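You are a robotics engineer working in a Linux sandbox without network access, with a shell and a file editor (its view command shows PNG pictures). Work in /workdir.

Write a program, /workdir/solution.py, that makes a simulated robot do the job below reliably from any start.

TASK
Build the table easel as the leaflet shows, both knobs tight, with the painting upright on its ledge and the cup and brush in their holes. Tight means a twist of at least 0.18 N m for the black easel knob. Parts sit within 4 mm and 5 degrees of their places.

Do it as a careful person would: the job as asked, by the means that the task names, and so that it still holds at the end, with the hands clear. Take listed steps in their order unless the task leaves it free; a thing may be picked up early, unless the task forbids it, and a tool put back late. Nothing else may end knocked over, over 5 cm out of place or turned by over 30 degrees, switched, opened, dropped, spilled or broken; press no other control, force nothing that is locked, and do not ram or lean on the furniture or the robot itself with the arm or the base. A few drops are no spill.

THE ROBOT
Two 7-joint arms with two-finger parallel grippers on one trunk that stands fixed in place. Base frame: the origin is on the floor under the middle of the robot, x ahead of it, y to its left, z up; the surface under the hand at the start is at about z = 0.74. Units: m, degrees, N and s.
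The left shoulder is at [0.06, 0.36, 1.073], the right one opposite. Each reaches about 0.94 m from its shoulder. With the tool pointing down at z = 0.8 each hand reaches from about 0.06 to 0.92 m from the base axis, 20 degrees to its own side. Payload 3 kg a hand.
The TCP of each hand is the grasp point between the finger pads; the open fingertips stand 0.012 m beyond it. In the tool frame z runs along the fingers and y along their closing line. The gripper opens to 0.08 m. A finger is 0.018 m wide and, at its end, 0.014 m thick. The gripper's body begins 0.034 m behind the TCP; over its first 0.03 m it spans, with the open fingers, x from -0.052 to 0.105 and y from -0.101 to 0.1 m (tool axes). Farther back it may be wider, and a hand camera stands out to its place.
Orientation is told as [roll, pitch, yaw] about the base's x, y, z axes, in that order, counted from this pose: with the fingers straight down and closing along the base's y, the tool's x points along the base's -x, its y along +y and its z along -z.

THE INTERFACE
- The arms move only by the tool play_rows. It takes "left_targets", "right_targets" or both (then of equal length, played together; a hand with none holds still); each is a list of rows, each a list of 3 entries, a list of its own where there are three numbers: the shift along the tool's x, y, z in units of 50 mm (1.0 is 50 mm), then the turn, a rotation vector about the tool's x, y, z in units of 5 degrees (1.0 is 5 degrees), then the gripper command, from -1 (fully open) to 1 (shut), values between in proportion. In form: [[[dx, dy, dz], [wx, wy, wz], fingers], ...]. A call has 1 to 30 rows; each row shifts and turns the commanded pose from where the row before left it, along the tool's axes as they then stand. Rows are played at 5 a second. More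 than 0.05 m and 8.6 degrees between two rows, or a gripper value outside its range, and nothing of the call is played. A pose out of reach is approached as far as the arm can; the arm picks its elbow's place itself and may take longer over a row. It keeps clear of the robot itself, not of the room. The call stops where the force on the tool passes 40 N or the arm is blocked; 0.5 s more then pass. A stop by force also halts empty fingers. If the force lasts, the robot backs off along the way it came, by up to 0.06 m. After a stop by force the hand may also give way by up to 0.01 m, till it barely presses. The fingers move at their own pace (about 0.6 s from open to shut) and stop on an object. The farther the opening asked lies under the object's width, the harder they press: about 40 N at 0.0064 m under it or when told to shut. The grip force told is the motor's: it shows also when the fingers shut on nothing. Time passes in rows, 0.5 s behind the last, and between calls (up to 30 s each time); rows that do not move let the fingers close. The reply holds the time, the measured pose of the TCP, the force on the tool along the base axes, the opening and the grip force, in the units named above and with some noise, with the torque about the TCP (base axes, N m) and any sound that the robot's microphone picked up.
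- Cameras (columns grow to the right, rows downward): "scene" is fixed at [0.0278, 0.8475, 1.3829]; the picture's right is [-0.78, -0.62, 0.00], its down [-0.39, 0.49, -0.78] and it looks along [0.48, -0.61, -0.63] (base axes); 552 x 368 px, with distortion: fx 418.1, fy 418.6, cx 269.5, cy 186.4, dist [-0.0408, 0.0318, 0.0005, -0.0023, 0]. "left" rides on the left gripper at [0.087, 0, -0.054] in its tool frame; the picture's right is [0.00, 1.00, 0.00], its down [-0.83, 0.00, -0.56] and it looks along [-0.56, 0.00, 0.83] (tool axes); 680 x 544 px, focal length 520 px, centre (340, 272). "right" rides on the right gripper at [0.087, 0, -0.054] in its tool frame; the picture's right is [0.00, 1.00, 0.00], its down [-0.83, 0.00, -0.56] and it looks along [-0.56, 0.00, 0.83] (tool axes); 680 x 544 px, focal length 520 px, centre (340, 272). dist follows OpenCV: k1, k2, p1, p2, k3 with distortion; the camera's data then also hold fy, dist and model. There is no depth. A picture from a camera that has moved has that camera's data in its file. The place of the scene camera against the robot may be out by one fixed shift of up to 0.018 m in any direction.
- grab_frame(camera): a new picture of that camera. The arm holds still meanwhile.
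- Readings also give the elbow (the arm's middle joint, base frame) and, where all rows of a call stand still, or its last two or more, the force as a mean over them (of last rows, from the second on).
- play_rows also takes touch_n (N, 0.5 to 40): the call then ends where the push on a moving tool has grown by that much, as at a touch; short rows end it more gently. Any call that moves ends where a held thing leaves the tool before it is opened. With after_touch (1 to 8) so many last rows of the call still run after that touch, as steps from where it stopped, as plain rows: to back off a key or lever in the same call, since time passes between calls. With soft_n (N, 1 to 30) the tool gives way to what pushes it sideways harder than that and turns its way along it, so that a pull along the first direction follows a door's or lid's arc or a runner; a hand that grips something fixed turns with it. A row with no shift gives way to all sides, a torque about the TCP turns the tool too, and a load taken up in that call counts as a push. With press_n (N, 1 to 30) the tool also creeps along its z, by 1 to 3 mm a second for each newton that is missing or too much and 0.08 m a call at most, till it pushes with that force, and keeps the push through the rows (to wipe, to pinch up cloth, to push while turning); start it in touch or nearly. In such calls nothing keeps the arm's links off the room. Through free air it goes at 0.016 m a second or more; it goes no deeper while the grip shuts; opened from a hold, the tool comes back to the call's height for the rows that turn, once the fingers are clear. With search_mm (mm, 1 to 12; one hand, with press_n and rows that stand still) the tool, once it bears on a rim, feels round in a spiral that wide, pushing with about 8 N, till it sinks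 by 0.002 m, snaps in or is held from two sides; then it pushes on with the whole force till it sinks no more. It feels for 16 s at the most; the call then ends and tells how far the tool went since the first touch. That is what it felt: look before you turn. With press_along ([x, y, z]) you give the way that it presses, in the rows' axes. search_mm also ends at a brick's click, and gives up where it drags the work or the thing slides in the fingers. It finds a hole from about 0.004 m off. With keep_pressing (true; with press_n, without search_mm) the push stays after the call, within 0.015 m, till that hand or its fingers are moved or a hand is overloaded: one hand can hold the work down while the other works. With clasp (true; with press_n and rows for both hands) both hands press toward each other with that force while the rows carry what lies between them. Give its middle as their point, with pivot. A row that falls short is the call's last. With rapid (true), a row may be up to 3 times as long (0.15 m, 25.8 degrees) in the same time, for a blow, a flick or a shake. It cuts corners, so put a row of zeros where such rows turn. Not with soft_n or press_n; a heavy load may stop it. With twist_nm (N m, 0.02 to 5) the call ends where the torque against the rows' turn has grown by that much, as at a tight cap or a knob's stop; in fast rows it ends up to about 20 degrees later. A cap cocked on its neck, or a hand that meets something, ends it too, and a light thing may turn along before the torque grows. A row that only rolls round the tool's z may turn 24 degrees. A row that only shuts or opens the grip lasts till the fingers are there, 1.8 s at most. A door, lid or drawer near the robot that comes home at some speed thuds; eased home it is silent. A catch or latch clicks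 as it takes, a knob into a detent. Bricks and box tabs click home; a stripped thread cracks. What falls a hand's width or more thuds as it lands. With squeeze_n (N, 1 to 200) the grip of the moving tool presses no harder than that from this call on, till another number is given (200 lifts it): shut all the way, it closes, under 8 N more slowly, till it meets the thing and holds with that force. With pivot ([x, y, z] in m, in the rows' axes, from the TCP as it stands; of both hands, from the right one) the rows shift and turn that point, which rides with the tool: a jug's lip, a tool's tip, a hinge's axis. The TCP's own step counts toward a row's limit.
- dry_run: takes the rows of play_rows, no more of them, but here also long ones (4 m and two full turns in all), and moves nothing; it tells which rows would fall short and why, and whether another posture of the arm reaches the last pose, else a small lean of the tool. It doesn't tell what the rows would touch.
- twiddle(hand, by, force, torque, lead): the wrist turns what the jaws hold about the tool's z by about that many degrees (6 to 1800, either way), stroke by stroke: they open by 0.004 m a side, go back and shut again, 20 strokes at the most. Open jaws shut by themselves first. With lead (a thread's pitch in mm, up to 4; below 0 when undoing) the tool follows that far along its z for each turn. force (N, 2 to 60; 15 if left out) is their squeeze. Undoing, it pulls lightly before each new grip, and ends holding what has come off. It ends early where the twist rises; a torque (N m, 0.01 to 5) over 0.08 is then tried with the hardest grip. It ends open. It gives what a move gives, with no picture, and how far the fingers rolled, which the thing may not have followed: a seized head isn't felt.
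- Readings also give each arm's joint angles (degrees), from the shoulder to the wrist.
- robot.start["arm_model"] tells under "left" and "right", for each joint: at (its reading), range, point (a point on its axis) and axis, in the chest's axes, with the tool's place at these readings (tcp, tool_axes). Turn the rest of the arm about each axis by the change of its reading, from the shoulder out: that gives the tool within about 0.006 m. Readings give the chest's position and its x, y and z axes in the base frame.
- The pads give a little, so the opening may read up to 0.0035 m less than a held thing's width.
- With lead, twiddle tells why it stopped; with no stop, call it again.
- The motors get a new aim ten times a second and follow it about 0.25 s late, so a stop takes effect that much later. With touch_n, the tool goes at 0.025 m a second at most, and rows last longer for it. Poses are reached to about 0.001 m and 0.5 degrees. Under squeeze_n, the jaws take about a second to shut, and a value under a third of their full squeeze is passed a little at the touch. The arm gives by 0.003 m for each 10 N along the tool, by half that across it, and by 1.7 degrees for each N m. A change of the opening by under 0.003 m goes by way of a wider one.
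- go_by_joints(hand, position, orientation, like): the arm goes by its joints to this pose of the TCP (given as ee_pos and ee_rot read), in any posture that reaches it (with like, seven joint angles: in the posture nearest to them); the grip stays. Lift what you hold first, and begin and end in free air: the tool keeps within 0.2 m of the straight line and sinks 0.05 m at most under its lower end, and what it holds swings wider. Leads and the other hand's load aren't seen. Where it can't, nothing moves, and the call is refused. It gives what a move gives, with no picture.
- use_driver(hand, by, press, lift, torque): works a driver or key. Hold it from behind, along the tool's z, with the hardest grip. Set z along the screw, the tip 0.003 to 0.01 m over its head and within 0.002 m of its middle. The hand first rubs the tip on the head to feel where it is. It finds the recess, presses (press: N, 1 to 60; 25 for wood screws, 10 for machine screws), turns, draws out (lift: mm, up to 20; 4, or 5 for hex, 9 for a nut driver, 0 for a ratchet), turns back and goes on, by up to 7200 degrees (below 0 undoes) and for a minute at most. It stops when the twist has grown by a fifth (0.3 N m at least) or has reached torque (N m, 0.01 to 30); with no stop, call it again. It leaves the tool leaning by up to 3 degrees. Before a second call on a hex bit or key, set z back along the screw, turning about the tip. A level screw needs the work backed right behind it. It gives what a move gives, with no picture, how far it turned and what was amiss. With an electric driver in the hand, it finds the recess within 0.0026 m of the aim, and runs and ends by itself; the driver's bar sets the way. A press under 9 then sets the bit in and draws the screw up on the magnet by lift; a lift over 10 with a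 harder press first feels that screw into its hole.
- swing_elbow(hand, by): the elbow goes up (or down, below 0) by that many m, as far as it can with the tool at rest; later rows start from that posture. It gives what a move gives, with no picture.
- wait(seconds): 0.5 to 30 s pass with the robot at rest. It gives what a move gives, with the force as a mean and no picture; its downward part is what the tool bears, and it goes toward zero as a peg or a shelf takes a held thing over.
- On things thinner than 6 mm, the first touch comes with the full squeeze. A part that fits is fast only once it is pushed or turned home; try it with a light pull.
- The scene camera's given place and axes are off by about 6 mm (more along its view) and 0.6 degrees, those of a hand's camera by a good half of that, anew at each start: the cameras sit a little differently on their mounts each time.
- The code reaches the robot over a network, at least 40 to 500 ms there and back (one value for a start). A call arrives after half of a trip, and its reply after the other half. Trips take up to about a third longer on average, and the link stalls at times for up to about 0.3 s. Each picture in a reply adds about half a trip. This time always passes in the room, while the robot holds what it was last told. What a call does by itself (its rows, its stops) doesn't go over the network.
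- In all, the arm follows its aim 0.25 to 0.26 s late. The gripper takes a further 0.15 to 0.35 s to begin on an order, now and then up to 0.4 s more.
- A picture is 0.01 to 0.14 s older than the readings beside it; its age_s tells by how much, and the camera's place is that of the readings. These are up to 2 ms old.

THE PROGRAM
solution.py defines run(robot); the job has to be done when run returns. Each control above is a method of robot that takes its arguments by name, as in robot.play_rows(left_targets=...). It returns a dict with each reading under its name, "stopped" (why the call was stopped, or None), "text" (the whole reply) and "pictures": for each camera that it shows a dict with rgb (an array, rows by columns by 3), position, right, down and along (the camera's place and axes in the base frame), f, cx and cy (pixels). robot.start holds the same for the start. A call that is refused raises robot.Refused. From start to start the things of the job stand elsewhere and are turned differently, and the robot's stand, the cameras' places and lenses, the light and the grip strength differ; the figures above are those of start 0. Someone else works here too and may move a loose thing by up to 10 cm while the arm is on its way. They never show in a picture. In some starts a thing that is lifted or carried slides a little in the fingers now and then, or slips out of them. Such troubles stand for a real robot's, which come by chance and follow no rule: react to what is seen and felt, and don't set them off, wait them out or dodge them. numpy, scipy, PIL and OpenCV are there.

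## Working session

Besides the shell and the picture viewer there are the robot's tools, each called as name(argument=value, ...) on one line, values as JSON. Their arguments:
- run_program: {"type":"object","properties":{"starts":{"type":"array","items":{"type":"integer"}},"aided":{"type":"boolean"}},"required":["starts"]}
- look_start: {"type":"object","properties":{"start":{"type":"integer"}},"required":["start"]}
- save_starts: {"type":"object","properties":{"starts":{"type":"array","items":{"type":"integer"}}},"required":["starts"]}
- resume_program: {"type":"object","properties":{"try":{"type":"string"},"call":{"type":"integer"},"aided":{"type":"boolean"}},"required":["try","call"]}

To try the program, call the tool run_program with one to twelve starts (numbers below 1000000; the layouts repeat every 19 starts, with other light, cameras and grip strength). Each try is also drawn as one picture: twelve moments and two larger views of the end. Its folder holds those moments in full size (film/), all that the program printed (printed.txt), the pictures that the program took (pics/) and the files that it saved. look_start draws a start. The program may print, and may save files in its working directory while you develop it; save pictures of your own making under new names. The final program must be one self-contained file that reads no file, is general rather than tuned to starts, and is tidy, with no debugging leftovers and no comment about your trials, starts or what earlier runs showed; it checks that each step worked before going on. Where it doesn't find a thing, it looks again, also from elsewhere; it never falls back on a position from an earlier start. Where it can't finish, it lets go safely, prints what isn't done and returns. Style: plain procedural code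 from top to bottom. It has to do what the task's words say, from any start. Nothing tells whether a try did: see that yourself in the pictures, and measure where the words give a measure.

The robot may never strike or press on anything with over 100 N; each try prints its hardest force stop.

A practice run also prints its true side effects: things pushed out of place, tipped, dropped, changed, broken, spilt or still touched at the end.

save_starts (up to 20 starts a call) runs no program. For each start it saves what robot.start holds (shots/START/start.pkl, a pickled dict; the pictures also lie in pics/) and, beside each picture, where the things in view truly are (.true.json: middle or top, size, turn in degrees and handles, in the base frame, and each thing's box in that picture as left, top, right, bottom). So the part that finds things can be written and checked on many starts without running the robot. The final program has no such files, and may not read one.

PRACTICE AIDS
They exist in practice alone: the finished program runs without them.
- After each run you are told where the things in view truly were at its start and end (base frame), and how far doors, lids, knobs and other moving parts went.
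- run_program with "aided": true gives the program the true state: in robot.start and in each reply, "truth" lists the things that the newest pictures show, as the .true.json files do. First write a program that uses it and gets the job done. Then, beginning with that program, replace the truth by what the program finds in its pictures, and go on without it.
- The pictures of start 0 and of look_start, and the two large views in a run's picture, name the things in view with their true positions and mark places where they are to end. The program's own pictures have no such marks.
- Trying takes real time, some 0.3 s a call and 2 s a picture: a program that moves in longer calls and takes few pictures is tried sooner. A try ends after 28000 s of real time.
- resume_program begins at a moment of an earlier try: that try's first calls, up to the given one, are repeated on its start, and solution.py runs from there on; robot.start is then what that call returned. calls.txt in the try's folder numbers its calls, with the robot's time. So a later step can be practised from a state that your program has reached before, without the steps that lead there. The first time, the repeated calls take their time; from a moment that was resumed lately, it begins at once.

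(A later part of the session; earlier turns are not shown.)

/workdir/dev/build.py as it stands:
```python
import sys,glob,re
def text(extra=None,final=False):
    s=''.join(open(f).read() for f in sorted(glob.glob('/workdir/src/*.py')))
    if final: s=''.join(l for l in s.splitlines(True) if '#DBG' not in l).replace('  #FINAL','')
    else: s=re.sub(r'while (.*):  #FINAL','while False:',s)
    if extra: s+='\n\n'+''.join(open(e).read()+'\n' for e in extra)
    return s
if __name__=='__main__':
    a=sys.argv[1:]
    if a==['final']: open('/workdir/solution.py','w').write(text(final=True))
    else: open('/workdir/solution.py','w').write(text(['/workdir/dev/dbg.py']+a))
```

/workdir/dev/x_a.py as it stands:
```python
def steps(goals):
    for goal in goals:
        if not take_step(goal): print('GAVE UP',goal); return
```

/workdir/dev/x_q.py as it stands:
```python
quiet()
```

```bash
cd /workdir; python3 dev/build.py dev/x_a.py dev/x_q.py; cd dev; export OMP_NUM_THREADS=1 OPENBLAS_NUM_THREADS=1; (timeout 560 python3 t_plan.py 0 1 2 3 4 5 6 7 8 9 > p1.txt 2>&1 &); timeout 560 python3 t_plan.py 10 11 12 13 14 15 16 17 18 > p2.txt 2>&1; sleep 20; cat p1.txt p2.txt | cut -c1-230
```

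```text
start 10 [389.  32. -85.]
  upright r  | 9.2 l 0@[  8   0 105] w24 pick 1.5/t0 put 0.0/t0 | 4.7 l 0@[  8   0 178] w24 pick 1.8/t48 put 2.4/t42
  peg right  | 7.2 r 0@[ 10   0 -14] w14 pick 2.7/t10 put 0.1/t10 | 1.7 l 0@[ 10   0 -19] w14 pick 0.6/t28 put 0.6/t40
  34 s
start 11 [490.  93. -90.]
  upright r  | 7.5 l 1@[  8   0 105] w24 pick 1.7/t0 put 0.3/t0 | 2.2 l 1@[  8   0 178] w24 pick 1.2/t55 put 0.5/t35
  29 s
start 12 [539. 190. -97.]
  push right [43.99  9.49  0.  ] 0.0 4 s
  30 s
start 13 [638. 198. 173.]
  push left [-6.15 29.36 -0.  ] 0.2 8 s
  36 s
start 14 [630. 162.   2.]
  28 s
start 15 [ 642.  140. -104.]
  push left [-64.84   4.61  -0.  ] 0.0 16 s
  brace rig  | 7.2 r 1@[ 0 26 17] w10 pick 0.1/t0 put 0.0/t0 | 4.6 l 1@[ 0 40 16] w10 pick 1.5/t25 put 2.5/t25
  rail plac  | 2.3 r l@[62  0 16] w28 pick 1.2/t30 put 0.5/t30
  49 s
start 16 [536. 179.   2.]
  upright r  | 7.0 l 1@[  8   0 178] w24 pick 0.7/t29 put 0.4/t30 | 3.0 r 1@[  8   0 178] w24 pick 0.7/t40 put 1.9/t50
  upright l  | 6.9 l 2@[  8   0 105] w24 pick 1.2/t1 put 0.7/t0 | 2.1 l 2@[  8   0 178] w24 pick 0.6/t40 put 1.0/t50
  brace lef  | 7.1 r 1@[ 0 26 17] w10 pick 0.6/t0 put 0.1/t0 | 3.9 l 1@[ 0 26 17] w10 pick 1.9/t55 put 2.1/t55
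  30 s
start 17 [532. 147. -18.]
  upright r  | 6.9 l 2@[  8   0 178] w24 pick 0.7/t30 put 0.4/t30 | 2.8 r 2@[  8   0 178] w24 pick 0.7/t30 put 1.6/t60
  upright l  | 6.7 l 1@[  8   0 105] w24 pick 0.9/t0 put 0.7/t0 | 2.1 r 1@[  4   0 178] w24 pick 0.9/t40 put 1.0/t50
  31 s
start 18 [632. 248. 162.]
  rail plac  | 1.8 l l@[ 0  0 18] w28 pick 0.8/t1 put 0.0/t0
  29 s
```

```bash
cd /workdir; cat src/80_work.py
```

```text
# ---------------------------------------------------------------- handling the parts

def pick(hand, name, grip, station):
    """Grips a part and lifts it; where the fingertips have to go near to the ground, they feel for it first."""
    _, at, width, _ = station
    set_grip(hand, width)
    travel(hand, shifted(at, 0.04 * Z))
    settle(hand, shifted(at, 0.04 * Z), MM)
    views, others = [look(hand)], parts_now([name])
    pose, quality = refined(kind_of(name), state["poses"][name], views, spread_of(1.5, 1.5), others, True)
    print("    last look %.2f" % quality, (apply(pose, SHAPES[kind_of(name)]["middle"]) - apply(state["poses"][name], SHAPES[kind_of(name)]["middle"])) / MM)  #DBG
    expect(name, quality > 0.4 or shown(parts_named([name]), views, others) < 50)
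    if nudge(hand, -0.034 * Z, 0.004, touch_n=5):
        nudge(hand, 0.05 * Z, 0.008)
        expect(name, False)
    depths = np.arange(0, 6, 0.25) * MM
    blocked = finger_room(np.array([shifted(at, -depth * Z) for depth in depths]), width, bodies_of(parts_now([name]))) < 0
    spare = depths[blocked.argmax()]
    if feel(hand, (at[2, 3] - tool(hand)[2, 3] - blocked.any() * (spare + 3 * MM)) * Z, 3):
        at = shifted(at, np.clip(tool(hand)[2, 3] + max(spare, MM) - at[2, 3], -3 * MM, 3 * MM) * Z)
    for rise in (0, 1.3 * MM, 2.6 * MM):
        settle(hand, shifted(at, rise * Z), 0.8 * MM)
        set_grip(hand, 0)
        print("    pick", name, "width %.1f" % (opening(hand) / MM), p6(inverse(at) @ tool(hand)), "dz %.1f" % ((at - station[1])[2, 3] / MM), spare / MM)  #DBG
        if opening(hand) < grip["width"] + 2.5 * MM:
            break
        set_grip(hand, width)
    if not -3.5 * MM < opening(hand) - grip["width"] < 2.5 * MM:
        set_grip(hand, width)
        nudge(hand, 0.05 * Z, 0.008)
        expect(name, False)
    state["bite"][hand] = opening(hand)
    held = inverse(tool(hand)) @ shifted(state["poses"].pop(name), (at - station[1])[:3, 3])
    held = held if gap(held, inverse(grip["tool"]))[1] < 8 else inverse(grip["tool"])
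    held = frame(rotation=align((held @ grip["tool"])[:3, 1], Y)) @ held
    state["tried"].pop(name, None)
    state["held"][hand] = name, shifted(held, -Y * (held @ grip["tool"])[1, 3])
    nudge(hand, 0.04 * Z, 0.008)


def release(hand, name, width, out):
    """Lets the part, which is known by this name from now on, settle between the fingers; then opens them and draws back."""
    state["poses"][name] = tool(hand) @ state["held"].pop(hand)[1]
    set_grip(hand, min(width, opening(hand) + 4.5 * MM))
    set_grip(hand, width)
    nudge(hand, out, 0.01)


def put_down(hand, spot, station):
    name, grip = state["held"][hand]
    at = shifted(nearest_spin(name, spot, station[1] @ grip) @ inverse(grip), station[3] * Z)
    travel(hand, shifted(at, 0.02 * Z))
    settle(hand, shifted(at, 0.02 * Z), MM)
    nudge(hand, -0.014 * Z, 0.004, touch_n=3) or feel(hand, -(0.006 if station[3] else 0.012) * Z, 2, 0.6 * MM)
    print("    put_down", name, p6(inverse(at) @ tool(hand)))  #DBG
    release(hand, name, station[2], 0.05 * Z)
    state["poses"][name] = set_level(name, state["poses"][name])
    state["poses"][name][2, 3] = spot[2, 3]


def set_aside(hand):
    """Lays the part in a hand down in a free spot."""
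    name, grip = state["held"][hand][0], grip_now(hand)
    for attitude in attitudes_of(kind_of(name)):
        options = [(stations(kind_of(name), spot, [grip], bodies_of(parts_now([name])), Z, [0.024])[hand][0], spot) for spot in resting_spots(name, attitude, True)]
        station, spot = min(options, key=lambda option: option[0][0], default=((np.inf,), None))
        if np.isfinite(station[0]):
            return put_down(hand, spot, station)
    nudge(hand, (state["table"] - tool(hand)[2, 3]) * Z, 0.004, touch_n=3)
    release(hand, name, min(0.08, opening(hand) + 0.02), 0.05 * Z)
    state["missing"].add(name)


def push_base(hand, start, shift):
    """Slides the base with two open fingers, and looks where it has got to."""
    way = unit(shift)
    park(other(hand))
    set_grip(hand, 0.08)
    travel(hand, shifted(start, 0.04 * Z - 0.008 * way))
    settle(hand, shifted(start, 0.04 * Z - 0.008 * way), MM)
    landed = nudge(hand, -0.04 * Z, 0.004, touch_n=5)
    if not landed:
        nudge(hand, shift + 0.008 * way, 0.004, touch_n=28)
        status("pushed", hand)  #DBG
        shift = way * max(0, way @ (tool(hand) - start)[:3, 3])
        state["poses"].update({name: shifted(state["poses"][name], shift) for name in easel_names()})
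        nudge(hand, -0.006 * way, 0.003)
    nudge(hand, 0.05 * Z, 0.01)
    expect("base", not landed)
    look_over_easel()


def nearest_spin(name, pose, now):
    """Of the poses that are the same for a symmetric part, the one nearest to another."""
    count = SPINS.get(kind_of(name), 1)
    angle = yaw_of(pose[:3, :3].T @ now[:3, 0])
    return pose @ frame(rotation=turn(Z, angle if count > 2 else 180 * round(angle / 180) * (count - 1)))


def guide_moves(goal):
    """For each upright that guides a part, the move from its place on the base to where it stands."""
    return [state["poses"][guide] @ inverse(PLACES[guide]["pose"]) for guide in PLACES[goal]["on"]] or [state["poses"]["base"]]


def gate_of(goal):
    """The pose at which a part enters its place, as its guides stand, and the way in."""
    place, moves = PLACES[goal], guide_moves(goal)
    gate = shifted(place["pose"], -place["way"] * place["entry"])
    if len(moves) == 1:
        return moves[0] @ gate, moves[0][:3, :3] @ place["way"]
    ends = [apply(move @ gate, end) for move, end in zip(moves, ENDS)]
    return frame(np.mean(ends, axis=0), turn(Z, yaw_of(ends[1] - ends[0]))), -Z


def mouths_of(goal):
    """The poses from which a part enters. One that spans both uprights goes in aslant, one end after the other;
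    the first end then draws its upright along."""
    (gate, way), moves = gate_of(goal), guide_moves(goal)
    if len(moves) == 1:
        return [gate]
    aslant, nominal = gate @ frame(rotation=turn(Y, -2.4)), shifted(PLACES[goal]["pose"], PLACES[goal]["entry"] * Z)
    shifts = [apply(move @ nominal, end) - apply(aslant, end) for move, end in zip(moves, ENDS)]
    return [shifted(aslant, shift - (kind_of(goal) == "slat") * gate[:3, 0] * (gate[:3, 0] @ shift)) for shift in shifts]


def hold_at(hand, goal, pose, within=0.45 * MM):
    """Brings the part in a hand to a pose close by, minding most the end that goes in first."""
    grip = state["held"][hand][1]
    settle(hand, nearest_spin(goal, pose, load_pose(hand)) @ inverse(grip), within, apply(grip, lead_points(goal)))


def bring(hand, goal, station):
    """Carries the part to just before its place, with a look from above the easel, and measures how it sits in the hand.
    Returns the station, which is another if the part has slid in the fingers."""
    grip, (gate, way) = state["held"][hand][1], gate_of(goal)
    hover = shifted(nearest_spin(goal, gate, station[1] @ grip), state["poses"]["base"][:3, :3] @ PLACES[goal]["hover"])
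    top = max(apply(pose, SHAPES[kind]["corners"])[:, 2].max() for kind, pose in parts_named(easel_names()))
    rise = top + 0.025 - apply(hover, SHAPES[kind_of(goal)]["corners"])[:, 2].min()
    if go(hand, shifted(hover, max(rise, 0.01) * Z) @ inverse(grip)):
        watchful_look(hand)
    travel(hand, hover @ inverse(grip))
    (measure_knob if kind_of(goal) == "knob" else measure_load)(hand, goal)
    park(other(hand))
    distance, angle = gap(inverse(grip), inverse(state["held"][hand][1]))
    if distance > (3.5 if kind_of(goal) == "knob" else 5) * MM or angle > 5:
        station = end_stations(goal, [grip_now(hand)])[hand][0]
        if kind_of(goal) == "knob" or not np.isfinite(station[0]):
            set_aside(hand)
            raise RuntimeError(f"the {kind_of(goal)} has slid in the fingers")
        travel(hand, nearest_spin(goal, hover, load_pose(hand)) @ inverse(state["held"][hand][1]))
    state["placing"] = goal
    return station


KNOB_TWIST, PITCH, STROKE, KNOB_STROKES = 0.35, 1.2 * MM, 270, 7
HEXAGON = circle(1, 6)[[0, 3, 1, 4, 2, 5]]
HOPS = np.vstack([(0, 0), 1.2 * HEXAGON[:, ::-1], 2.2 * HEXAGON, 4.2 * HEXAGON[:2], 3.3 * HEXAGON[:, ::-1]]) * MM
# The ways (degrees, in the base's axes) in which a part may lean to find its hole, and how far (mm) it starts from the hole's edge.
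LEANS = {"upright": (list(itertools.product((7, -7), repeat=2)), 5), "brace": ([(8, 6), (-8, 6)], 3.5),
         "brush": (circle(10, 8), 3), "cup": (circle(6, 8), 4)}


def depth_of(hand, goal):
    gate, way = gate_of(goal)
    return (load_pose(hand)[:3, 3] - gate[:3, 3]) @ way


def draw_together(hand, goal, mouth):
    """The ledge's weight spreads the uprights: the rail, on one stud, pushes them along until they resist.
    Returns the pose at which its other hole is then over the other stud."""
    along = state["poses"]["base"][:3, 0]
    hold_at(hand, goal, shifted(mouth, 2 * MM * Z), 0.8 * MM)
    feel(hand, 0.013 * along, 2)
    status("drawn", hand)  #DBG
    return shifted(mouth, along * ((load_pose(hand) - mouth)[:3, 3] @ along - 2.5 * MM))


def push_home(hand, goal):
    """Pushes a part on with a yielding hand, harder each time; tells whether it has reached its place."""
    for force in (5, 5, 8, 11):
        before = depth_of(hand, goal)
        press(hand, [state["aim"][hand]] * 10, gate_of(goal)[1], force, soft_n=2)
        status("pushed %d" % force, hand)  #DBG
        left = PLACES[goal]["entry"] - depth_of(hand, goal)
        if left < MM or depth_of(hand, goal) < before + MM and not 3.5 * MM < left < PLACES[goal]["entry"] - (8 if kind_of(goal) == "peg" else 4) * MM:
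            break
    return left < 3.5 * MM


def lean_in(hand, goal):
    """Leans the part, slides its lowest corner into the corner of the hole and stands it up; tells whether it went home."""
    (leans, inset), base, grip = LEANS[kind_of(goal)], state["poses"]["base"][:3, :3], state["held"][hand][1]
    gate, lead, options = nearest_spin(goal, gate_of(goal)[0], load_pose(hand)), lead_points(goal), []
    for lean in [base @ (*lean, 0) for lean in leans]:
        corner = lead[(apply(gate, lead) @ lean).argmax()]
        about, slide = frame(apply(gate, corner)), unit(lean) * inset * MM
        start = shifted(about @ frame(rotation=turn(np.cross(Z, lean), 1)) @ inverse(about) @ gate, 2 * MM * Z - slide) @ inverse(grip)
        room = room_along(hand, [shifted(start, by) for by in (0 * Z, 2 * slide - 0.008 * Z)], loaded=False).min()
        options.append((room - 0.002 * tilt_cost(start), start, corner, slide))
    options.sort(key=lambda option: -option[0])
    print("    leans", *["%.1f" % (option[0] / MM) for option in options])  #DBG
    for wider, (_, start, corner, slide) in zip((1, 1.35, 1.7), [option for k, option in enumerate(options) if k == 0 or option[0] > 0] * 3):
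        start, slide = shifted(start, slide - wider * slide), wider * slide
        move(hand, shifted(start, 0.005 * Z + slide / 2), 0.01, 3)
        settle(hand, start, 0.8 * MM, apply(grip, corner[None]))
        feel(hand, -0.008 * Z, 1.5)
        status("touch", hand)  #DBG
        press(hand, line(hand, state["aim"][hand], shifted(state["aim"][hand], 2 * slide), 0.8 * MM), -Z, 2)
        upright = shifted(gate, apply(load_pose(hand), corner) - apply(gate, corner)) @ inverse(grip)
        press(hand, line(hand, state["aim"][hand], upright, 2 * MM, 1.5), -Z, 2, soft_n=2)
        status("stood", hand)  #DBG
        if push_home(hand, goal):
            return True
        nudge(hand, Z * (depth_of(hand, goal) + 0.008), 3 * MM)
    return False


def hop_in(hand, goal):
    """Feels the part into its place, with small hops where it lands on the rim; tells whether it went in."""
    way, inside = gate_of(goal)[1], (7.5 if kind_of(goal) == "peg" else 3) * MM
    across = state["poses"]["base"][:3, :3] @ align(-Z, PLACES[goal]["way"])[:, :2]
    for end, mouth in enumerate(mouths_of(goal)):
        if end and kind_of(goal) == "rail":
            mouth = draw_together(hand, goal, mouth)
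        for hop in HOPS:
            hold_at(hand, goal, shifted(mouth, across @ hop - way * 2 * MM))
            feel(hand, way * (inside + 4.5 * MM), 1.5)
            status("hop %s" % (hop / MM), hand)  #DBG
            if (load_pose(hand) - mouth)[:3, 3] @ way > inside:
                break
            nudge(hand, -way * 2.5 * MM, 2 * MM)
        else:
            return False
    return True


def slide_home(hand, goal, short):
    """Slides the entered part on, to its place or to short of it, from where it drops; tells whether it got there."""
    gate, way = gate_of(goal)
    left = lambda: PLACES[goal]["entry"] - depth_of(hand, goal)
    if kind_of(goal) == "rail":
        gate = shifted(state["poses"]["base"] @ PLACES[goal]["pose"], -way * PLACES[goal]["entry"])
    for _ in range(3):
        if len(PLACES[goal]["on"]) == 2:
            hold_at(hand, goal, shifted(gate, way * depth_of(hand, goal)), 0.8 * MM)
        if left() > short + 6 * MM:
            nudge(hand, way * (left() - short - 4 * MM), 2.5 * MM, touch_n=4)
            status("slide", hand)  #DBG
        elif not feel(hand, way * (left() - short + 3 * MM * (short == 0)), 4) or left() < short + 2.5 * MM:
            break
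    status("home", hand)  #DBG
    return left() < short + (12 if PLACES[goal]["drop"] else 2.5) * MM and kind_of(goal) != "peg" or short == 0 and push_home(hand, goal)


def press_peg(goal):
    """Pushes a peg home with shut fingertips, since the ledge works it outward when the easel rocks; tells whether it felt home."""
    seat, way = seat_of(goal, state["poses"][goal]), gate_of(goal)[1]
    found = stations("peg", seat, PEG_PUSHES, bodies_of(parts_now([goal])), -way, [0], 0.02)
    options = sorted(((cost, at, hand) for hand in HANDS for cost, at, _, _ in found[hand] if np.isfinite(cost)), key=lambda option: option[0])
    for cost, at, hand in options[:5]:
        print("    press_peg", goal, hand, "%.1f" % cost)  #DBG
        park(other(hand))
        set_grip(hand, 0)
        if reach(hand, shifted(at, -0.022 * way)):
            break
    else:
        return False
    settle(hand, shifted(at, -0.022 * way), MM)
    left = lambda: (at - tool(hand))[:3, 3] @ way
    for force in (3, 5):
        felt = feel(hand, way * (left() + 6 * MM), force)
        status("peg left %.1f" % (left() / MM), hand)  #DBG
        if left() < 1.5 * MM:
            break
    home = felt and -5 * MM < left() < 3 * MM
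    nudge(hand, -way * (0.015 - left()), 0.005)
    true_state(goal)  #DBG
    if home:
        state["poses"][goal] = seat
    return home


def weight_on(hand):
    return -call("wait", seconds=1.0)[hand + "_mean force"][2]


def catch_thread(hand, goal):
    """Sets the knob on its stud and turns it a little; tells whether a light pull shows that the thread has caught."""
    gate, free = gate_of(goal)[0], weight_on(hand)
    for hop in HOPS[:13]:
        hold_at(hand, goal, shifted(gate, 1.3 * tool(hand)[:3, :2] @ hop[::-1] + 3 * MM * Z), 0.6 * MM)
        feel(hand, -7 * MM * Z, 2)
        status("stud %s" % (hop / MM), hand)  #DBG
        press(hand, [spun(hand, -angle) for angle in range(0, 105, 8)], -Z, 3, soft_n=1.5)
        status("turned", hand)  #DBG
        nudge(hand, 3.5 * MM * Z, MM)
        if weight_on(hand) > free + 0.7:
            feel(hand, -5 * MM * Z, 3)
            return True
        nudge(hand, 2 * MM * Z, MM)
        move(hand, spun(hand, 104))
    nudge(hand, 0.008 * Z)
    return False


def rolled(hand, degrees):
    """Poses that roll the tool about its own axis."""
    count = int(abs(degrees) / 23) + 1
    return [state["aim"][hand] @ frame(rotation=turn(Z, degrees * (k + 1) / count)) for k in range(count)]


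def run_down(hand):
    """Runs the caught knob down most of its thread, in long strokes with a light grip."""
    sense = np.sign(arm_chain(hand, joints(hand)[None])[1][0, 6] @ tool(hand)[:3, 2])
    for _ in range(KNOB_STROKES):
        back = rolled(hand, sense * (EASY_POSTURE[6] - joints(hand)[6]) - STROKE / 2)
        if set_grip(hand, 0.036, back + [shifted(back[-1], -PITCH * STROKE / 360 * Z)]) or set_grip(hand, 0.0245, rolled(hand, STROKE)):
            raise RuntimeError("the hand was stopped while it turned the knob")
        status("stroke %s %s" % (joints(hand)[6], tz("knob")), hand)  #DBG
    set_grip(hand, 0.036, rolled(hand, -STROKE / 2))


def tighten(hand, goal):
    """Turns the knob on until a new grip no longer moves it before the twist has risen."""
    for _ in range(8):
        reply = call("twiddle", hand=hand, by=1800, lead=PITCH / MM, torque=KNOB_TWIST, force=40)
        state["aim"][hand] = tool(hand)
        status("twiddle %s %s" % (reply["fingers rolled"], reply["stopped"]), hand)  #DBG
        if "torque asked for" in (reply["stopped"] or "") and abs(reply["fingers rolled"]) < 20:
            state["tight"].add(goal)
            break
    set_grip(hand, 0.045)
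    nudge(hand, 0.03 * Z, 0.01)
    state["poses"][goal] = guide_moves(goal)[0] @ PLACES[goal]["pose"]
    if goal not in state["tight"]:
        raise RuntimeError("the knob does not get tight")


def fit_knob(hand, goal, station):
    bring(hand, goal, station)
    if not catch_thread(hand, goal):
        raise RuntimeError("the knob does not catch on its stud")
    centre = load_pose(hand)[:3, 3]
    release(hand, goal, 0.042, 0 * Z)
    settle(hand, posed(centre + 0.016 * Z, spin_and_lean(tool(hand))[0]), MM)
    checkpoint("caught")  #DBG
    run_down(hand)
    tighten(hand, goal)


def tighten_again(hand, goal):
    """Goes back to a knob that is on its stud, and turns it tight."""
    above = [posed(state["poses"][goal][:3, 3] + 0.046 * Z, spin) for spin in range(0, 360, 30)]
    above = above[arm_room(hand, np.array(above), bodies_of(parts_now()), spine_parked(other(hand)), 0.1).argmax()]
    park(other(hand))
    set_grip(hand, 0.042)
    travel(hand, above)
    settle(hand, above, MM)
    nudge(hand, -0.03 * Z, 0.004, touch_n=3)
    tighten(hand, goal)


def fit_part(hand, goal, station):
    station, way = bring(hand, goal, station), gate_of(goal)[1]
    if not (lean_in(hand, goal) if kind_of(goal) in LEANS else hop_in(hand, goal) and slide_home(hand, goal, station[3])):
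        nudge(hand, -way * max(0, depth_of(hand, goal) + 0.01), 3 * MM)
        raise RuntimeError(f"the {kind_of(goal)} does not go in")
    release(hand, goal, station[2], -way * (depth_of(hand, goal) + 0.012))
    state["poses"][goal] = state["poses"][goal] @ PLACES[goal]["tips"]


def seat_of(goal, near):
    """Where a part belongs as the easel stands, turned like a pose near it."""
    moves, place = guide_moves(goal), PLACES[goal]
    return nearest_spin(goal, (moves[0] if len(moves) == 1 else state["poses"]["base"]) @ place["pose"] @ place["tips"], near)


def misfit(goal, pose):
    """How far (m) and by what angle (degrees) a pose is off a part's seat."""
    seat, middle = seat_of(goal, pose), SHAPES[kind_of(goal)]["middle"]
    return np.linalg.norm(apply(pose, middle) - apply(seat, middle)), gap(pose, seat)[1]


def check_seat(hand, goal):
    """Looks whether a part sits in its place, in doubt with both hands' cameras; if not, it counts as loose again."""
    kind, way, seat = kind_of(goal), gate_of(goal)[1], seat_of(goal, state["poses"][goal])
    short = (seat - state["poses"][goal])[:3, 3] @ way
    starts = [seat, shifted(state["poses"][goal], way * short)] + [shifted(state["poses"][goal], way * part) for part in np.arange(0, short - 0.003, 0.006)]
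    state["poses"][goal], views, quality = starts[1], [], 0.0
    spread = spread_of([1.5, 1.5, 0.5], 0.5) if kind == "knob" else spread_of(1.5, 1.5)
    for eye in (hand, other(hand)):
        park(other(eye))
        fresh = easel_views(eye, goal, goal, seat, 0.8 * MM)
        anchor(fresh, apply(seat, lead_points(goal)).mean(0), goal)
        views += fresh
        if views:
            fits = [(fit([(kind, start)], views, start, spread, parts_now([goal]), play=True), start) for start in starts]
            (move, quality), start = max(fits, key=lambda found: found[0][1] + 0.1 * (misfit(goal, found[0][0] @ found[1])[0] < 5 * MM))
            state["poses"][goal] = move @ start
            distance, angle = misfit(goal, move @ start)
            note_fit(views)  #DBG
            true_state(goal)  #DBG
            print("    seat %.1f mm %.1f deg" % (distance / MM, angle), *["%.2f" % found[0][1] for found in fits], p6(inverse(seat) @ move @ start))  #DBG
            if quality > 0.5 and distance < 5 * MM and angle < 6:
                break
    else:
        if views and not (kind == "peg" and press_peg(goal)):
            state["poses"][goal + " astray"] = state["poses"].pop(goal)
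            expect(goal + " astray", quality > 0.7)
            raise RuntimeError(f"the {kind} does not sit in its place")
    state["poses"][goal][2, 3] = seat[2, 3]
```

```bash
cd /workdir; cat src/90_run.py src/40_motion.py
```

```text
# ---------------------------------------------------------------- the job

KIT = FIXTURES + ["ledge", "rail", "upright 1", "upright 2", "slat 1", "slat 2", "slat 3", "painting",
                  "brace 1", "brace 2", "peg 1", "peg 2", "brush", "cup", "knob 1", "knob 2"]


def calibrate(views):
    """Fits the cameras' mounts, and the base, to pictures of the base."""
    for _ in range(2):
        base = state["poses"]["base"]
        base = state["poses"]["base"] = frame((*base[:2, 3], state["table"]), turn(Z, yaw_of(base[:3, 0])))
        move, _ = fit([("base", base)], views, pivot_of("base", base), spread_of([3, 3, 0.01], [0.01, 0.01, 1]),
                         parts_now(["base"]), calibrate=True, search=False)
        state["poses"]["base"] = move @ base
    print("    mounts", *[p6(state["mount"][hand]) for hand in HANDS], p6(state["poses"]["base"]))  #DBG


def survey():
    for hand in HANDS:
        nudge(hand, Z * (1.2 - tool(hand)[2, 3]), 0.045)
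    views = overview()
    state["top"] = table_top(views)
    for name in KIT:
        boxed = kind_of(name) in ("slat", "painting", "brace", "peg", "brush")
        pose, value = search(name, views, apply(state["poses"]["small_tray"], SHAPES["small_tray"]["corners"]) if boxed else None)
        state["poses"][name] = frame((0.55, 0.1, 0)) if pose is None else pose
        print("   ", name, "%.2f" % value, p6(state["poses"][name])) if value < 0.5 else 0  #DBG
        if value < FOUND[kind_of(name)]:
            state["missing"].add(name)
            if name in FIXTURES:
                find(name)
        if name == "base":
            calibrate(views)
    for view in views:
        del view["shares"]
    for hand in HANDS[::-1]:
        park(other(hand))
        spots = viewpoints(hand, apply(state["poses"]["base"], SHAPES["base"]["middle"]), (0.3,), (15, 45))
        seen = [view["tool"] for view in views if view["hand"] == hand]
        while spots and len(seen) < 8:
            _, spot = spots.pop(np.argmax([min(gap(spot, pose)[1] for pose in seen) - 25 * cost for cost, spot in spots]))
            if go(hand, spot):
                seen.append(spot)
                views.append(look(hand))
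    calibrate(views)
    for name in KIT[1:]:
        kind = kind_of(name)
        state["poses"][name], _ = refined(kind, state["poses"][name], views, spread_of(2, [*RESTS[kind][0]["loose"], 1.5]), parts_now([name]))
    print(*["%s %s" % (name, p6(pose)) for name, pose in state["poses"].items()], sep="\n", file=open("survey.txt", "w"))  #DBG


def take(names, planner):
    """Looks closely at the part that a planner chooses and picks it up; returns the hand, its next station and the spot to set it down."""
    _, name, hand, *_ = planner(names)
    park(other(hand))
    look_at(hand, name)
    cost, name, hand, grip, start, end, spot = planner([name])
    if not np.isfinite(cost):
        raise RuntimeError(f"no grip suits the {kind_of(name)}")
    print("  plan %.1f" % cost, name, hand, p6(grip["tool"]), "relay" if spot is not None else "", "drop %.0f" % (end[3] / MM))  #DBG
    park(other(hand))
    pick(hand, name, grip, start)
    return hand, end, spot


def clear_away(name):
    if np.isfinite(plan_aside([name])[0]):
        hand, station, spot = take([name], plan_aside)
        put_down(hand, spot, station)


def make_room():
    """Slides the base where things stand too close to work behind it, and lays aside the parts that the easel would shut in."""
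    for _ in range(3):
        push = best_push()
        if push is None:
            break
        print("  push", push[0], push[2] / MM, push[3])  #DBG
        for name in push[3]:
            clear_away(name)
        push_base(*push[:3])
    for name in ["ledge", "rail"] + small_things():
        if name not in state["missing"] and crowded(name):
            clear_away(name)


def fetch(goal):
    """Takes up a part for a place, in a grip that suits the place; returns the hand and its station there."""
    kind = kind_of(goal)
    for hand in list(state["held"]):
        station = end_stations(goal, [grip_now(hand)])[hand][0]
        if np.isfinite(station[0]):
            return hand, station
        set_aside(hand)
    for _ in range(4):
        names = [name for name in state["poses"] if kind_of(name) == kind and name not in PLACES and name not in state["missing"]]
        if not names:
            raise RuntimeError(f"no {kind} is to be found")
        hand, station, spot = take(names, lambda some: plan(some, goal))
        if spot is None:
            return hand, station
        put_down(hand, spot, station)
        checkpoint("relay " + goal)  #DBG
    raise RuntimeError(f"no grip takes the {kind} to its place")


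def back_off():
    """After a mishap: opens the empty hands a little and takes both out of the way."""
    for hand in set(HANDS) - set(state["held"]):
        set_grip(hand, min(0.08, opening(hand) + 0.01))
    for hand in sorted(HANDS, key=lambda hand: hand in state["held"]) * 2:
        if gap(parked(hand), state["aim"][hand])[0] > 0.01 and not go(hand, parked(hand)):
            nudge(hand, 0.04 * Z, 0.004, touch_n=8)
    for hand in HANDS:
        park(hand)


def try_step(goal, afresh):
    """Puts one part in its place, or checks it if it is there already. Afresh means with a new grip and a new look at the easel."""
    kind = kind_of(goal)
    for hand in list(state["held"]) if afresh or goal == "base" else ():
        set_aside(hand)
    for name in sorted(state["missing"]):
        if kind_of(name) in ("base", kind) or goal == "base":
            find(name)
    if afresh:
        look_over_easel()
    if goal == "base" or afresh and kind in ("upright", "brace", "peg") and "ledge placed" not in state["poses"]:
        make_room()
    if goal not in state["poses"]:
        state["worker"], station = fetch(goal)
        (fit_knob if kind == "knob" else fit_part)(state["worker"], goal, station)
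    elif goal == "base" or kind == "peg" and press_peg(goal):
        return
    check_seat(state["worker"], goal)
    if kind == "knob" and goal not in state["tight"]:
        tighten_again(state["worker"], goal)


def take_step(goal):
    """Does one step, and starts over after a mishap; tells whether it is done."""
    troubles = []
    for attempt in range(9):
        state["margin"] = max(1, 4 - attempt) * MM
        try:
            state["placing"] = None
            try_step(goal, len(troubles) > 1 and troubles[-1] == troubles[-2] and "slipped" not in troubles[-1])
            checkpoint("done " + goal)  #DBG
            state["placing"] = None
            return True
        except (RuntimeError, state["robot"].Refused) as trouble:
            print(f"{goal}: {trouble}")
            checkpoint("trouble")  #DBG
            state["placing"] = None
            troubles.append(str(trouble))
            if troubles[-4:] == [str(trouble)] * 4 or troubles[-2:] == [str(trouble)] * 2 and "to be found" in str(trouble): return False  #DBG
            if "not go in" not in str(trouble) and "not catch" not in str(trouble):
                back_off()
    return False


def run(robot):
    start_up(robot)
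    steps = ["base"]
    for goal in PLACES:
        steps += [goal] + ["peg left", "peg right"] * (kind_of(goal) in ("knob", "cup"))
    steps.append("painting placed")
    try:
        survey()
        checkpoint("survey")  #DBG
        steps[1:3] = sorted(steps[1:3], key=lambda goal: -(state["poses"]["base"] @ PLACES[goal]["pose"])[:2, 3] @ (1, 0.5))
        skipped = []  #DBG
        while steps and (take_step(steps[0]) or kind_of(steps[0]) in ("brace", "slat", "knob", "painting", "brush", "cup") and not dev_skip(steps[0], skipped)):  #DBG
            steps.pop(0)  #DBG
        steps = steps + skipped  #DBG
        while steps and take_step(steps[0]):  #FINAL
            steps.pop(0)
        for hand in list(state["held"]):
            set_aside(hand)
        back_off()
    except (RuntimeError, robot.Refused) as trouble:
        print("Stopped:", trouble)
    print("Not done: " + ", ".join(dict.fromkeys(steps)) if steps else "The easel is built.")

# ---------------------------------------------------------------- moving

def call(name, **arguments):
    """Gives the robot an order, and notices when a held part has left the fingers."""
    reply = getattr(state["robot"], name)(**arguments)
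    state["read"].update(reply)
    note_call(name, arguments, reply)  #DBG
    for hand, (part, _) in list(state["held"].items()):
        gone = hand + "_targets" in arguments and "left the tool" in (reply["stopped"] or "")
        if state["grip"][hand] == 1 and (gone or opening(hand) < 0.6 * state["bite"][hand]):
            state["aim"].update({moved: tool(moved) for moved in HANDS if reply.get("stopped") and moved + "_targets" in arguments})
            if state["placing"]:
                state["poses"][state["placing"]] = load_pose(hand)
            else:
                state["poses"][part] = shifted(load_pose(hand), -Z)
                state["missing"].add(part)
            del state["held"][hand]
            raise RuntimeError(f"the {kind_of(part)} slipped out of the fingers")
    return reply


def tool(hand):
    return tool_pose(state["read"], hand)


def load_pose(hand):
    return tool(hand) @ state["held"][hand][1]


def opening(hand):
    return state["read"][hand + "_grip_width"]


def joints(hand):
    return np.array(state["read"][hand + "_joint angles"], float)


def posed(position, spin=0.0, lean=(0, 0, 0)):
    """A tool pose: fingers down, spun about the vertical, then leaned by a rotation vector (degrees)."""
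    return frame(position, turn(lean, 1) @ turn(Z, spin) @ DOWN)


def spin_and_lean(pose):
    lean = align(-Z, pose[:3, 2])
    return yaw_of(lean.T @ -pose[:3, 0]), np.degrees(Rotation.from_matrix(lean).as_rotvec())


def line(hand, start, end, step=0.048, angle=8.2):
    """Poses from start (left out) to end; the tool spins the way round that the wrist allows."""
    (spin0, lean0), (spin1, lean1) = spin_and_lean(start), spin_and_lean(end)
    spin = wrist_roll(hand, end)[0] - wrist_roll(hand, start)[0]
    spin = wrap(spin1 - spin0) if abs(spin) > 340 else spin
    shift = end[:3, 3] - start[:3, 3]
    at = lambda t: posed(start[:3, 3] + t * shift, spin0 + t * spin, lean0 + t * (lean1 - lean0))
    rate = max(100 * gap(at(t), at(t + 0.01))[1] for t in (0, 0.5, 0.99))
    count = int(np.ceil(max(np.linalg.norm(shift) / step, rate / angle, 1e-6)))
    return [at(t) for t in np.arange(1, count + 1) / count]


def rows_to(hand, poses):
    rows = []
    for before, after in zip([state["aim"][hand]] + poses, poses):
        step = inverse(before) @ after
        rows.append([(step[:3, 3] / 0.05).tolist(), (np.degrees(turn_between(np.eye(4), step)) / 5).tolist(), state["grip"][hand]])
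    return rows


def play(hand, poses, **options):
    """Plays a list of poses; returns why the arm stopped early, or None."""
    for first in range(0, len(poses), 30):
        part = poses[first:first + 30]
        reply = call("play_rows", **{hand + "_targets": rows_to(hand, part)}, **options)
        if reply["stopped"]:
            state["aim"][hand] = aim_after_stop(hand, [state["aim"][hand]] + part, reply["stopped"])
            return reply["stopped"]
        if "out of reach" in reply["text"] and (gap(tool(hand), part[-1])[0] > 0.005 or gap(tool(hand), part[-1])[1] > 2):
            state["aim"][hand] = tool(hand)
            raise RuntimeError(f"the {hand} arm fell short")
        state["aim"][hand] = part[-1]
    return None


def aim_after_stop(hand, poses, reason):
    if "on the row's line" not in reason:
        return tool(hand)
    nearest = min(poses, key=lambda pose: gap(pose, tool(hand))[0])
    way = unit(poses[-1][:3, 3] - poses[0][:3, 3])
    return shifted(nearest, way * (way @ (tool(hand)[:3, 3] - nearest[:3, 3])))


def move(hand, end, step=0.048, angle=8.2, **options):
    return play(hand, line(hand, state["aim"][hand], end, step, angle), **options)


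def routes(hand, end):
    """Clear ways to a pose, each a list of poses: up, across and down, with a step aside at either end if need be.
    A load is carried as low as may be."""
    start = state["aim"][hand]
    lowest, pinch = max(start[2, 3], end[2, 3]), min(0, room_along(hand, [start])[0] - MM)
    asides = [0.09 * turn(Z, angle)[0] + 0.01 * Z for angle in (90, -90, 0, 180, 45, -45, 135, -135)]
    rises, narrow = [0, 0.03, 0.07, 0.12, 0.18, 0.25, 0.33, *-np.arange(0.06, abs(start - end)[2, 3], 0.06)], []
    for first, last in [(0, 0)] + [pair for aside in asides for pair in ((aside, 0), (0, aside))]:
        feet, best = [shifted(start, first), shifted(end, last)], (0, None)
        for rise in sorted(rises) if hand in state["held"] else rises:
            corners = [start, feet[0], *[shifted(foot, Z * max(0, lowest + rise - foot[2, 3])) for foot in feet], feet[1], end]
            legs = [(a, b) for a, b in zip(corners, corners[1:]) if max(gap(a, b)) > 1e-5] or [(start, end)]
            poses = np.array([pose for a, b in legs for pose in line(hand, a, b, 0.02, 8)])
            from_ends = np.min([np.linalg.norm(poses[:, :3, 3] - pose[:3, 3], axis=1) for pose in (start, end)], axis=0)
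            room = room_along(hand, poses) - pinch * (from_ends < 0.05)
            room = (room + np.where(room > 0, 0.01 * np.clip(1 - from_ends / 0.15, 0, 1), 0)).min()
            if room > best[0]:
                best = room, [pose for a, b in legs for pose in line(hand, a, b)]
            if room > 0.01:
                yield best[1]
                break
        else:
            if best[0] > 0:
                narrow.append(best)
    yield from (way for _, way in sorted(narrow, key=lambda option: -option[0]))


def in_reach(hand, poses):
    some = poses[::-len(poses) // 30][::-1]
    reply = state["robot"].dry_run(**{hand + "_targets": rows_to(hand, some)})
    note_dry(hand, reply)  #DBG
    return "fall short" not in reply["text"]


def raise_elbow(hand):
    """The elbow sags as the hand goes about; where the forearm has room, this takes it back up."""
    angles = np.array([joints(hand), postures(hand, tool(hand)[None])[0][0]])
    sag = np.diff(arm_chain(hand, angles)[0][:, 3, 2])[0]
    if sag > 0.008 and link_room(hand, angles, bodies_of(parts_now()) + arm_bodies(other(hand)), 0.05)[0].min() > 0.03:
        call("swing_elbow", hand=hand, by=float(sag))
        print("    swing %.0f -> %.0f" % (sag / MM, (arm_chain(hand, np.array([angles[1], joints(hand)]))[0][:, 3, 2] @ (1, -1)) / MM), p6(inverse(state["aim"][hand]) @ tool(hand)))  #DBG


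def go(hand, end, tries=3):
    """Goes to a pose by a clear way that the arm can follow; tells whether there was one."""
    distance, angle = gap(tool(hand), state["aim"][hand])
    if distance > 5 * MM or angle > 2:
        print("    RESYNC", hand, distance, angle)  #DBG
        state["aim"][hand] = tool(hand)
    raise_elbow(hand)
    for way in itertools.islice(routes(hand, end), tries):
        if in_reach(hand, way):
            if play(hand, way) or np.linalg.norm(state["read"][hand + "_wrist_force"]) > 12:
                raise RuntimeError(f"the {hand} hand was stopped on its way")
            return True
    return False


def reach(hand, end):
    """Goes to a pose, if need be by way of the hand's parking place and with the other hand out of the way; tells whether it could."""
    if go(hand, end, 8):
        return True
    checkpoint("detour", hand=hand, end=end)  #DBG
    if other(hand) not in state["held"]:
        park(other(hand))
    if go(hand, end, 4):
        return True
    park(hand)
    return go(hand, end, 17)


def travel(hand, end):
    if not reach(hand, end):
        checkpoint("no way", hand=hand, end=end)  #DBG
        raise RuntimeError(f"there is no clear way for the {hand} hand")


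def park(hand):
    """Takes a hand out of the other's way, and its arm back to the posture that the plans count on."""
    spot = parked(hand)
    if gap(spot, state["aim"][hand])[0] > 0.01 and not go(hand, spot, 17):
        checkpoint("no way", hand=hand, end=spot)  #DBG
        raise RuntimeError(f"there is no clear way back for the {hand} hand")
    if np.abs(joints(hand) - state["home"][hand]).max() > 15:
        call("go_by_joints", hand=hand, position=spot[:3, 3].tolist(), orientation=[0.0, 0.0, 0.0], like=state["home"][hand].tolist())
        state["aim"][hand] = spot


def settle(hand, goal, within, points=np.zeros((1, 3))):
    """Brings some points that ride with the tool to where a goal pose has them; a single move misses by a millimetre or two."""
    for _ in range(5):
        now, aim = tool(hand), state["aim"][hand]
        misses, twist = apply(goal, points) - apply(now, points), turn_between(now, goal)
        miss, askew = misses.mean(0), np.linalg.norm(twist) > np.radians(0.8)
        if np.linalg.norm(misses, axis=1).max() < within and not askew:
            return
        gain = 1.0 if np.linalg.norm(miss) > 3 * MM or np.linalg.norm(twist) > np.radians(1.5) else 0.6
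        twist *= askew or np.linalg.norm(misses - miss, axis=1).max() > 0.7 * within
        pivot = frame(apply(aim, points).mean(0))
        move(hand, pivot @ small_move(gain * np.r_[miss, twist]) @ inverse(pivot) @ aim, 0.006, 2)


def feel(hand, by, force, step=0.7 * MM):
    """Moves slowly until the push has grown by force; tells whether it has."""
    return nudge(hand, by, step, touch_n=force) is not None


def press(hand, poses, way, force, **options):
    """Plays poses while the tool keeps pushing along a way."""
    along = state["aim"][hand][:3, :3].T @ way
    call("play_rows", **{hand + "_targets": rows_to(hand, poses)}, press_n=force, press_along=along.tolist(), **options)
    state["aim"][hand] = tool(hand)


def nudge(hand, by, step=0.02, **options):
    return move(hand, shifted(state["aim"][hand], by), step, **options)


def spun(hand, degrees):
    """The hand's aim, turned about the vertical through its load."""
    about = frame(load_pose(hand)[:3, 3])
    return about @ frame(rotation=turn(Z, degrees)) @ inverse(about) @ state["aim"][hand]


def set_grip(hand, width, then=()):
    state["grip"][hand] = float(np.clip(1 - width / 0.04, -1, 1))
    return play(hand, [state["aim"][hand], *then])


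def look(hand):
    picture = call("grab_frame", camera=hand)["pictures"][hand]
    view = blank_view(hand, given_pose(picture) @ inverse(state["bracket"][hand]), opening(hand), arm_bodies(other(hand)))
    view["rgb"] = np.asarray(picture["rgb"], np.uint8)
    view["light"] = light_of(view["rgb"])
    keep_view(view)  #DBG
    return view


def eye_pose(hand, target, distance, heading, tilt, roll=0.0):
    """The tool pose whose camera looks at a point, tilted from straight down toward a heading and rolled about its view."""
    bracket = state["bracket"][hand]
    rotation = turn(Z, heading) @ turn(Y, np.degrees(np.arccos(bracket[2, 2])) - tilt) @ DOWN @ turn(bracket[:3, 2], roll)
    return frame(target - rotation @ (bracket[:3, 3] + distance * bracket[:3, 2]), rotation)


def start_up(robot):
    state.update(robot=robot, read=dict(robot.start), mount={hand: np.eye(4) for hand in HANDS}, grip={hand: -1.0 for hand in HANDS})
    state.update(poses={}, held={}, bite={}, missing=set(), tried={}, tight=set(), placing=None)
    state.update(margin=4 * MM, table=0.74, lens=robot.start["pictures"])
    state["aim"] = {hand: tool(hand) for hand in HANDS}
    state["bracket"] = {hand: inverse(tool(hand)) @ given_pose(robot.start["pictures"][hand]) for hand in HANDS}

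    chest = frame(robot.start["chest position"], np.array(robot.start["chest axes"]).T)
    state["arm"] = {}
    for hand in HANDS:
        model = robot.start["arm_model"][hand]
        axes = Rotation.from_matrix(np.array(model["tool_axes"]).T).as_matrix()
        state["arm"][hand] = {"at": np.array(model["at"]), "range": np.array(model["range"]), "point": apply(chest, model["point"]),
                              "axis": unit(np.array(model["axis"]) @ chest[:3, :3].T), "tool": chest @ frame(model["tcp"], axes)}
    state["home"] = {hand: postures(hand, parked(hand)[None])[0][0] for hand in HANDS}
```

```bash
cd /workdir/dev; cat p1.txt | cut -c1-230; ps aux | grep t_plan | head
```

```text
agent    16459  0.0  0.0   7696  3092 ?        S    00:18   0:00 timeout 560 python3 t_plan.py 0 1 2 3 4 5 6 7 8 9
agent    16515  0.0  0.0   4320  2672 ?        S    00:23   0:00 grep t_plan
```

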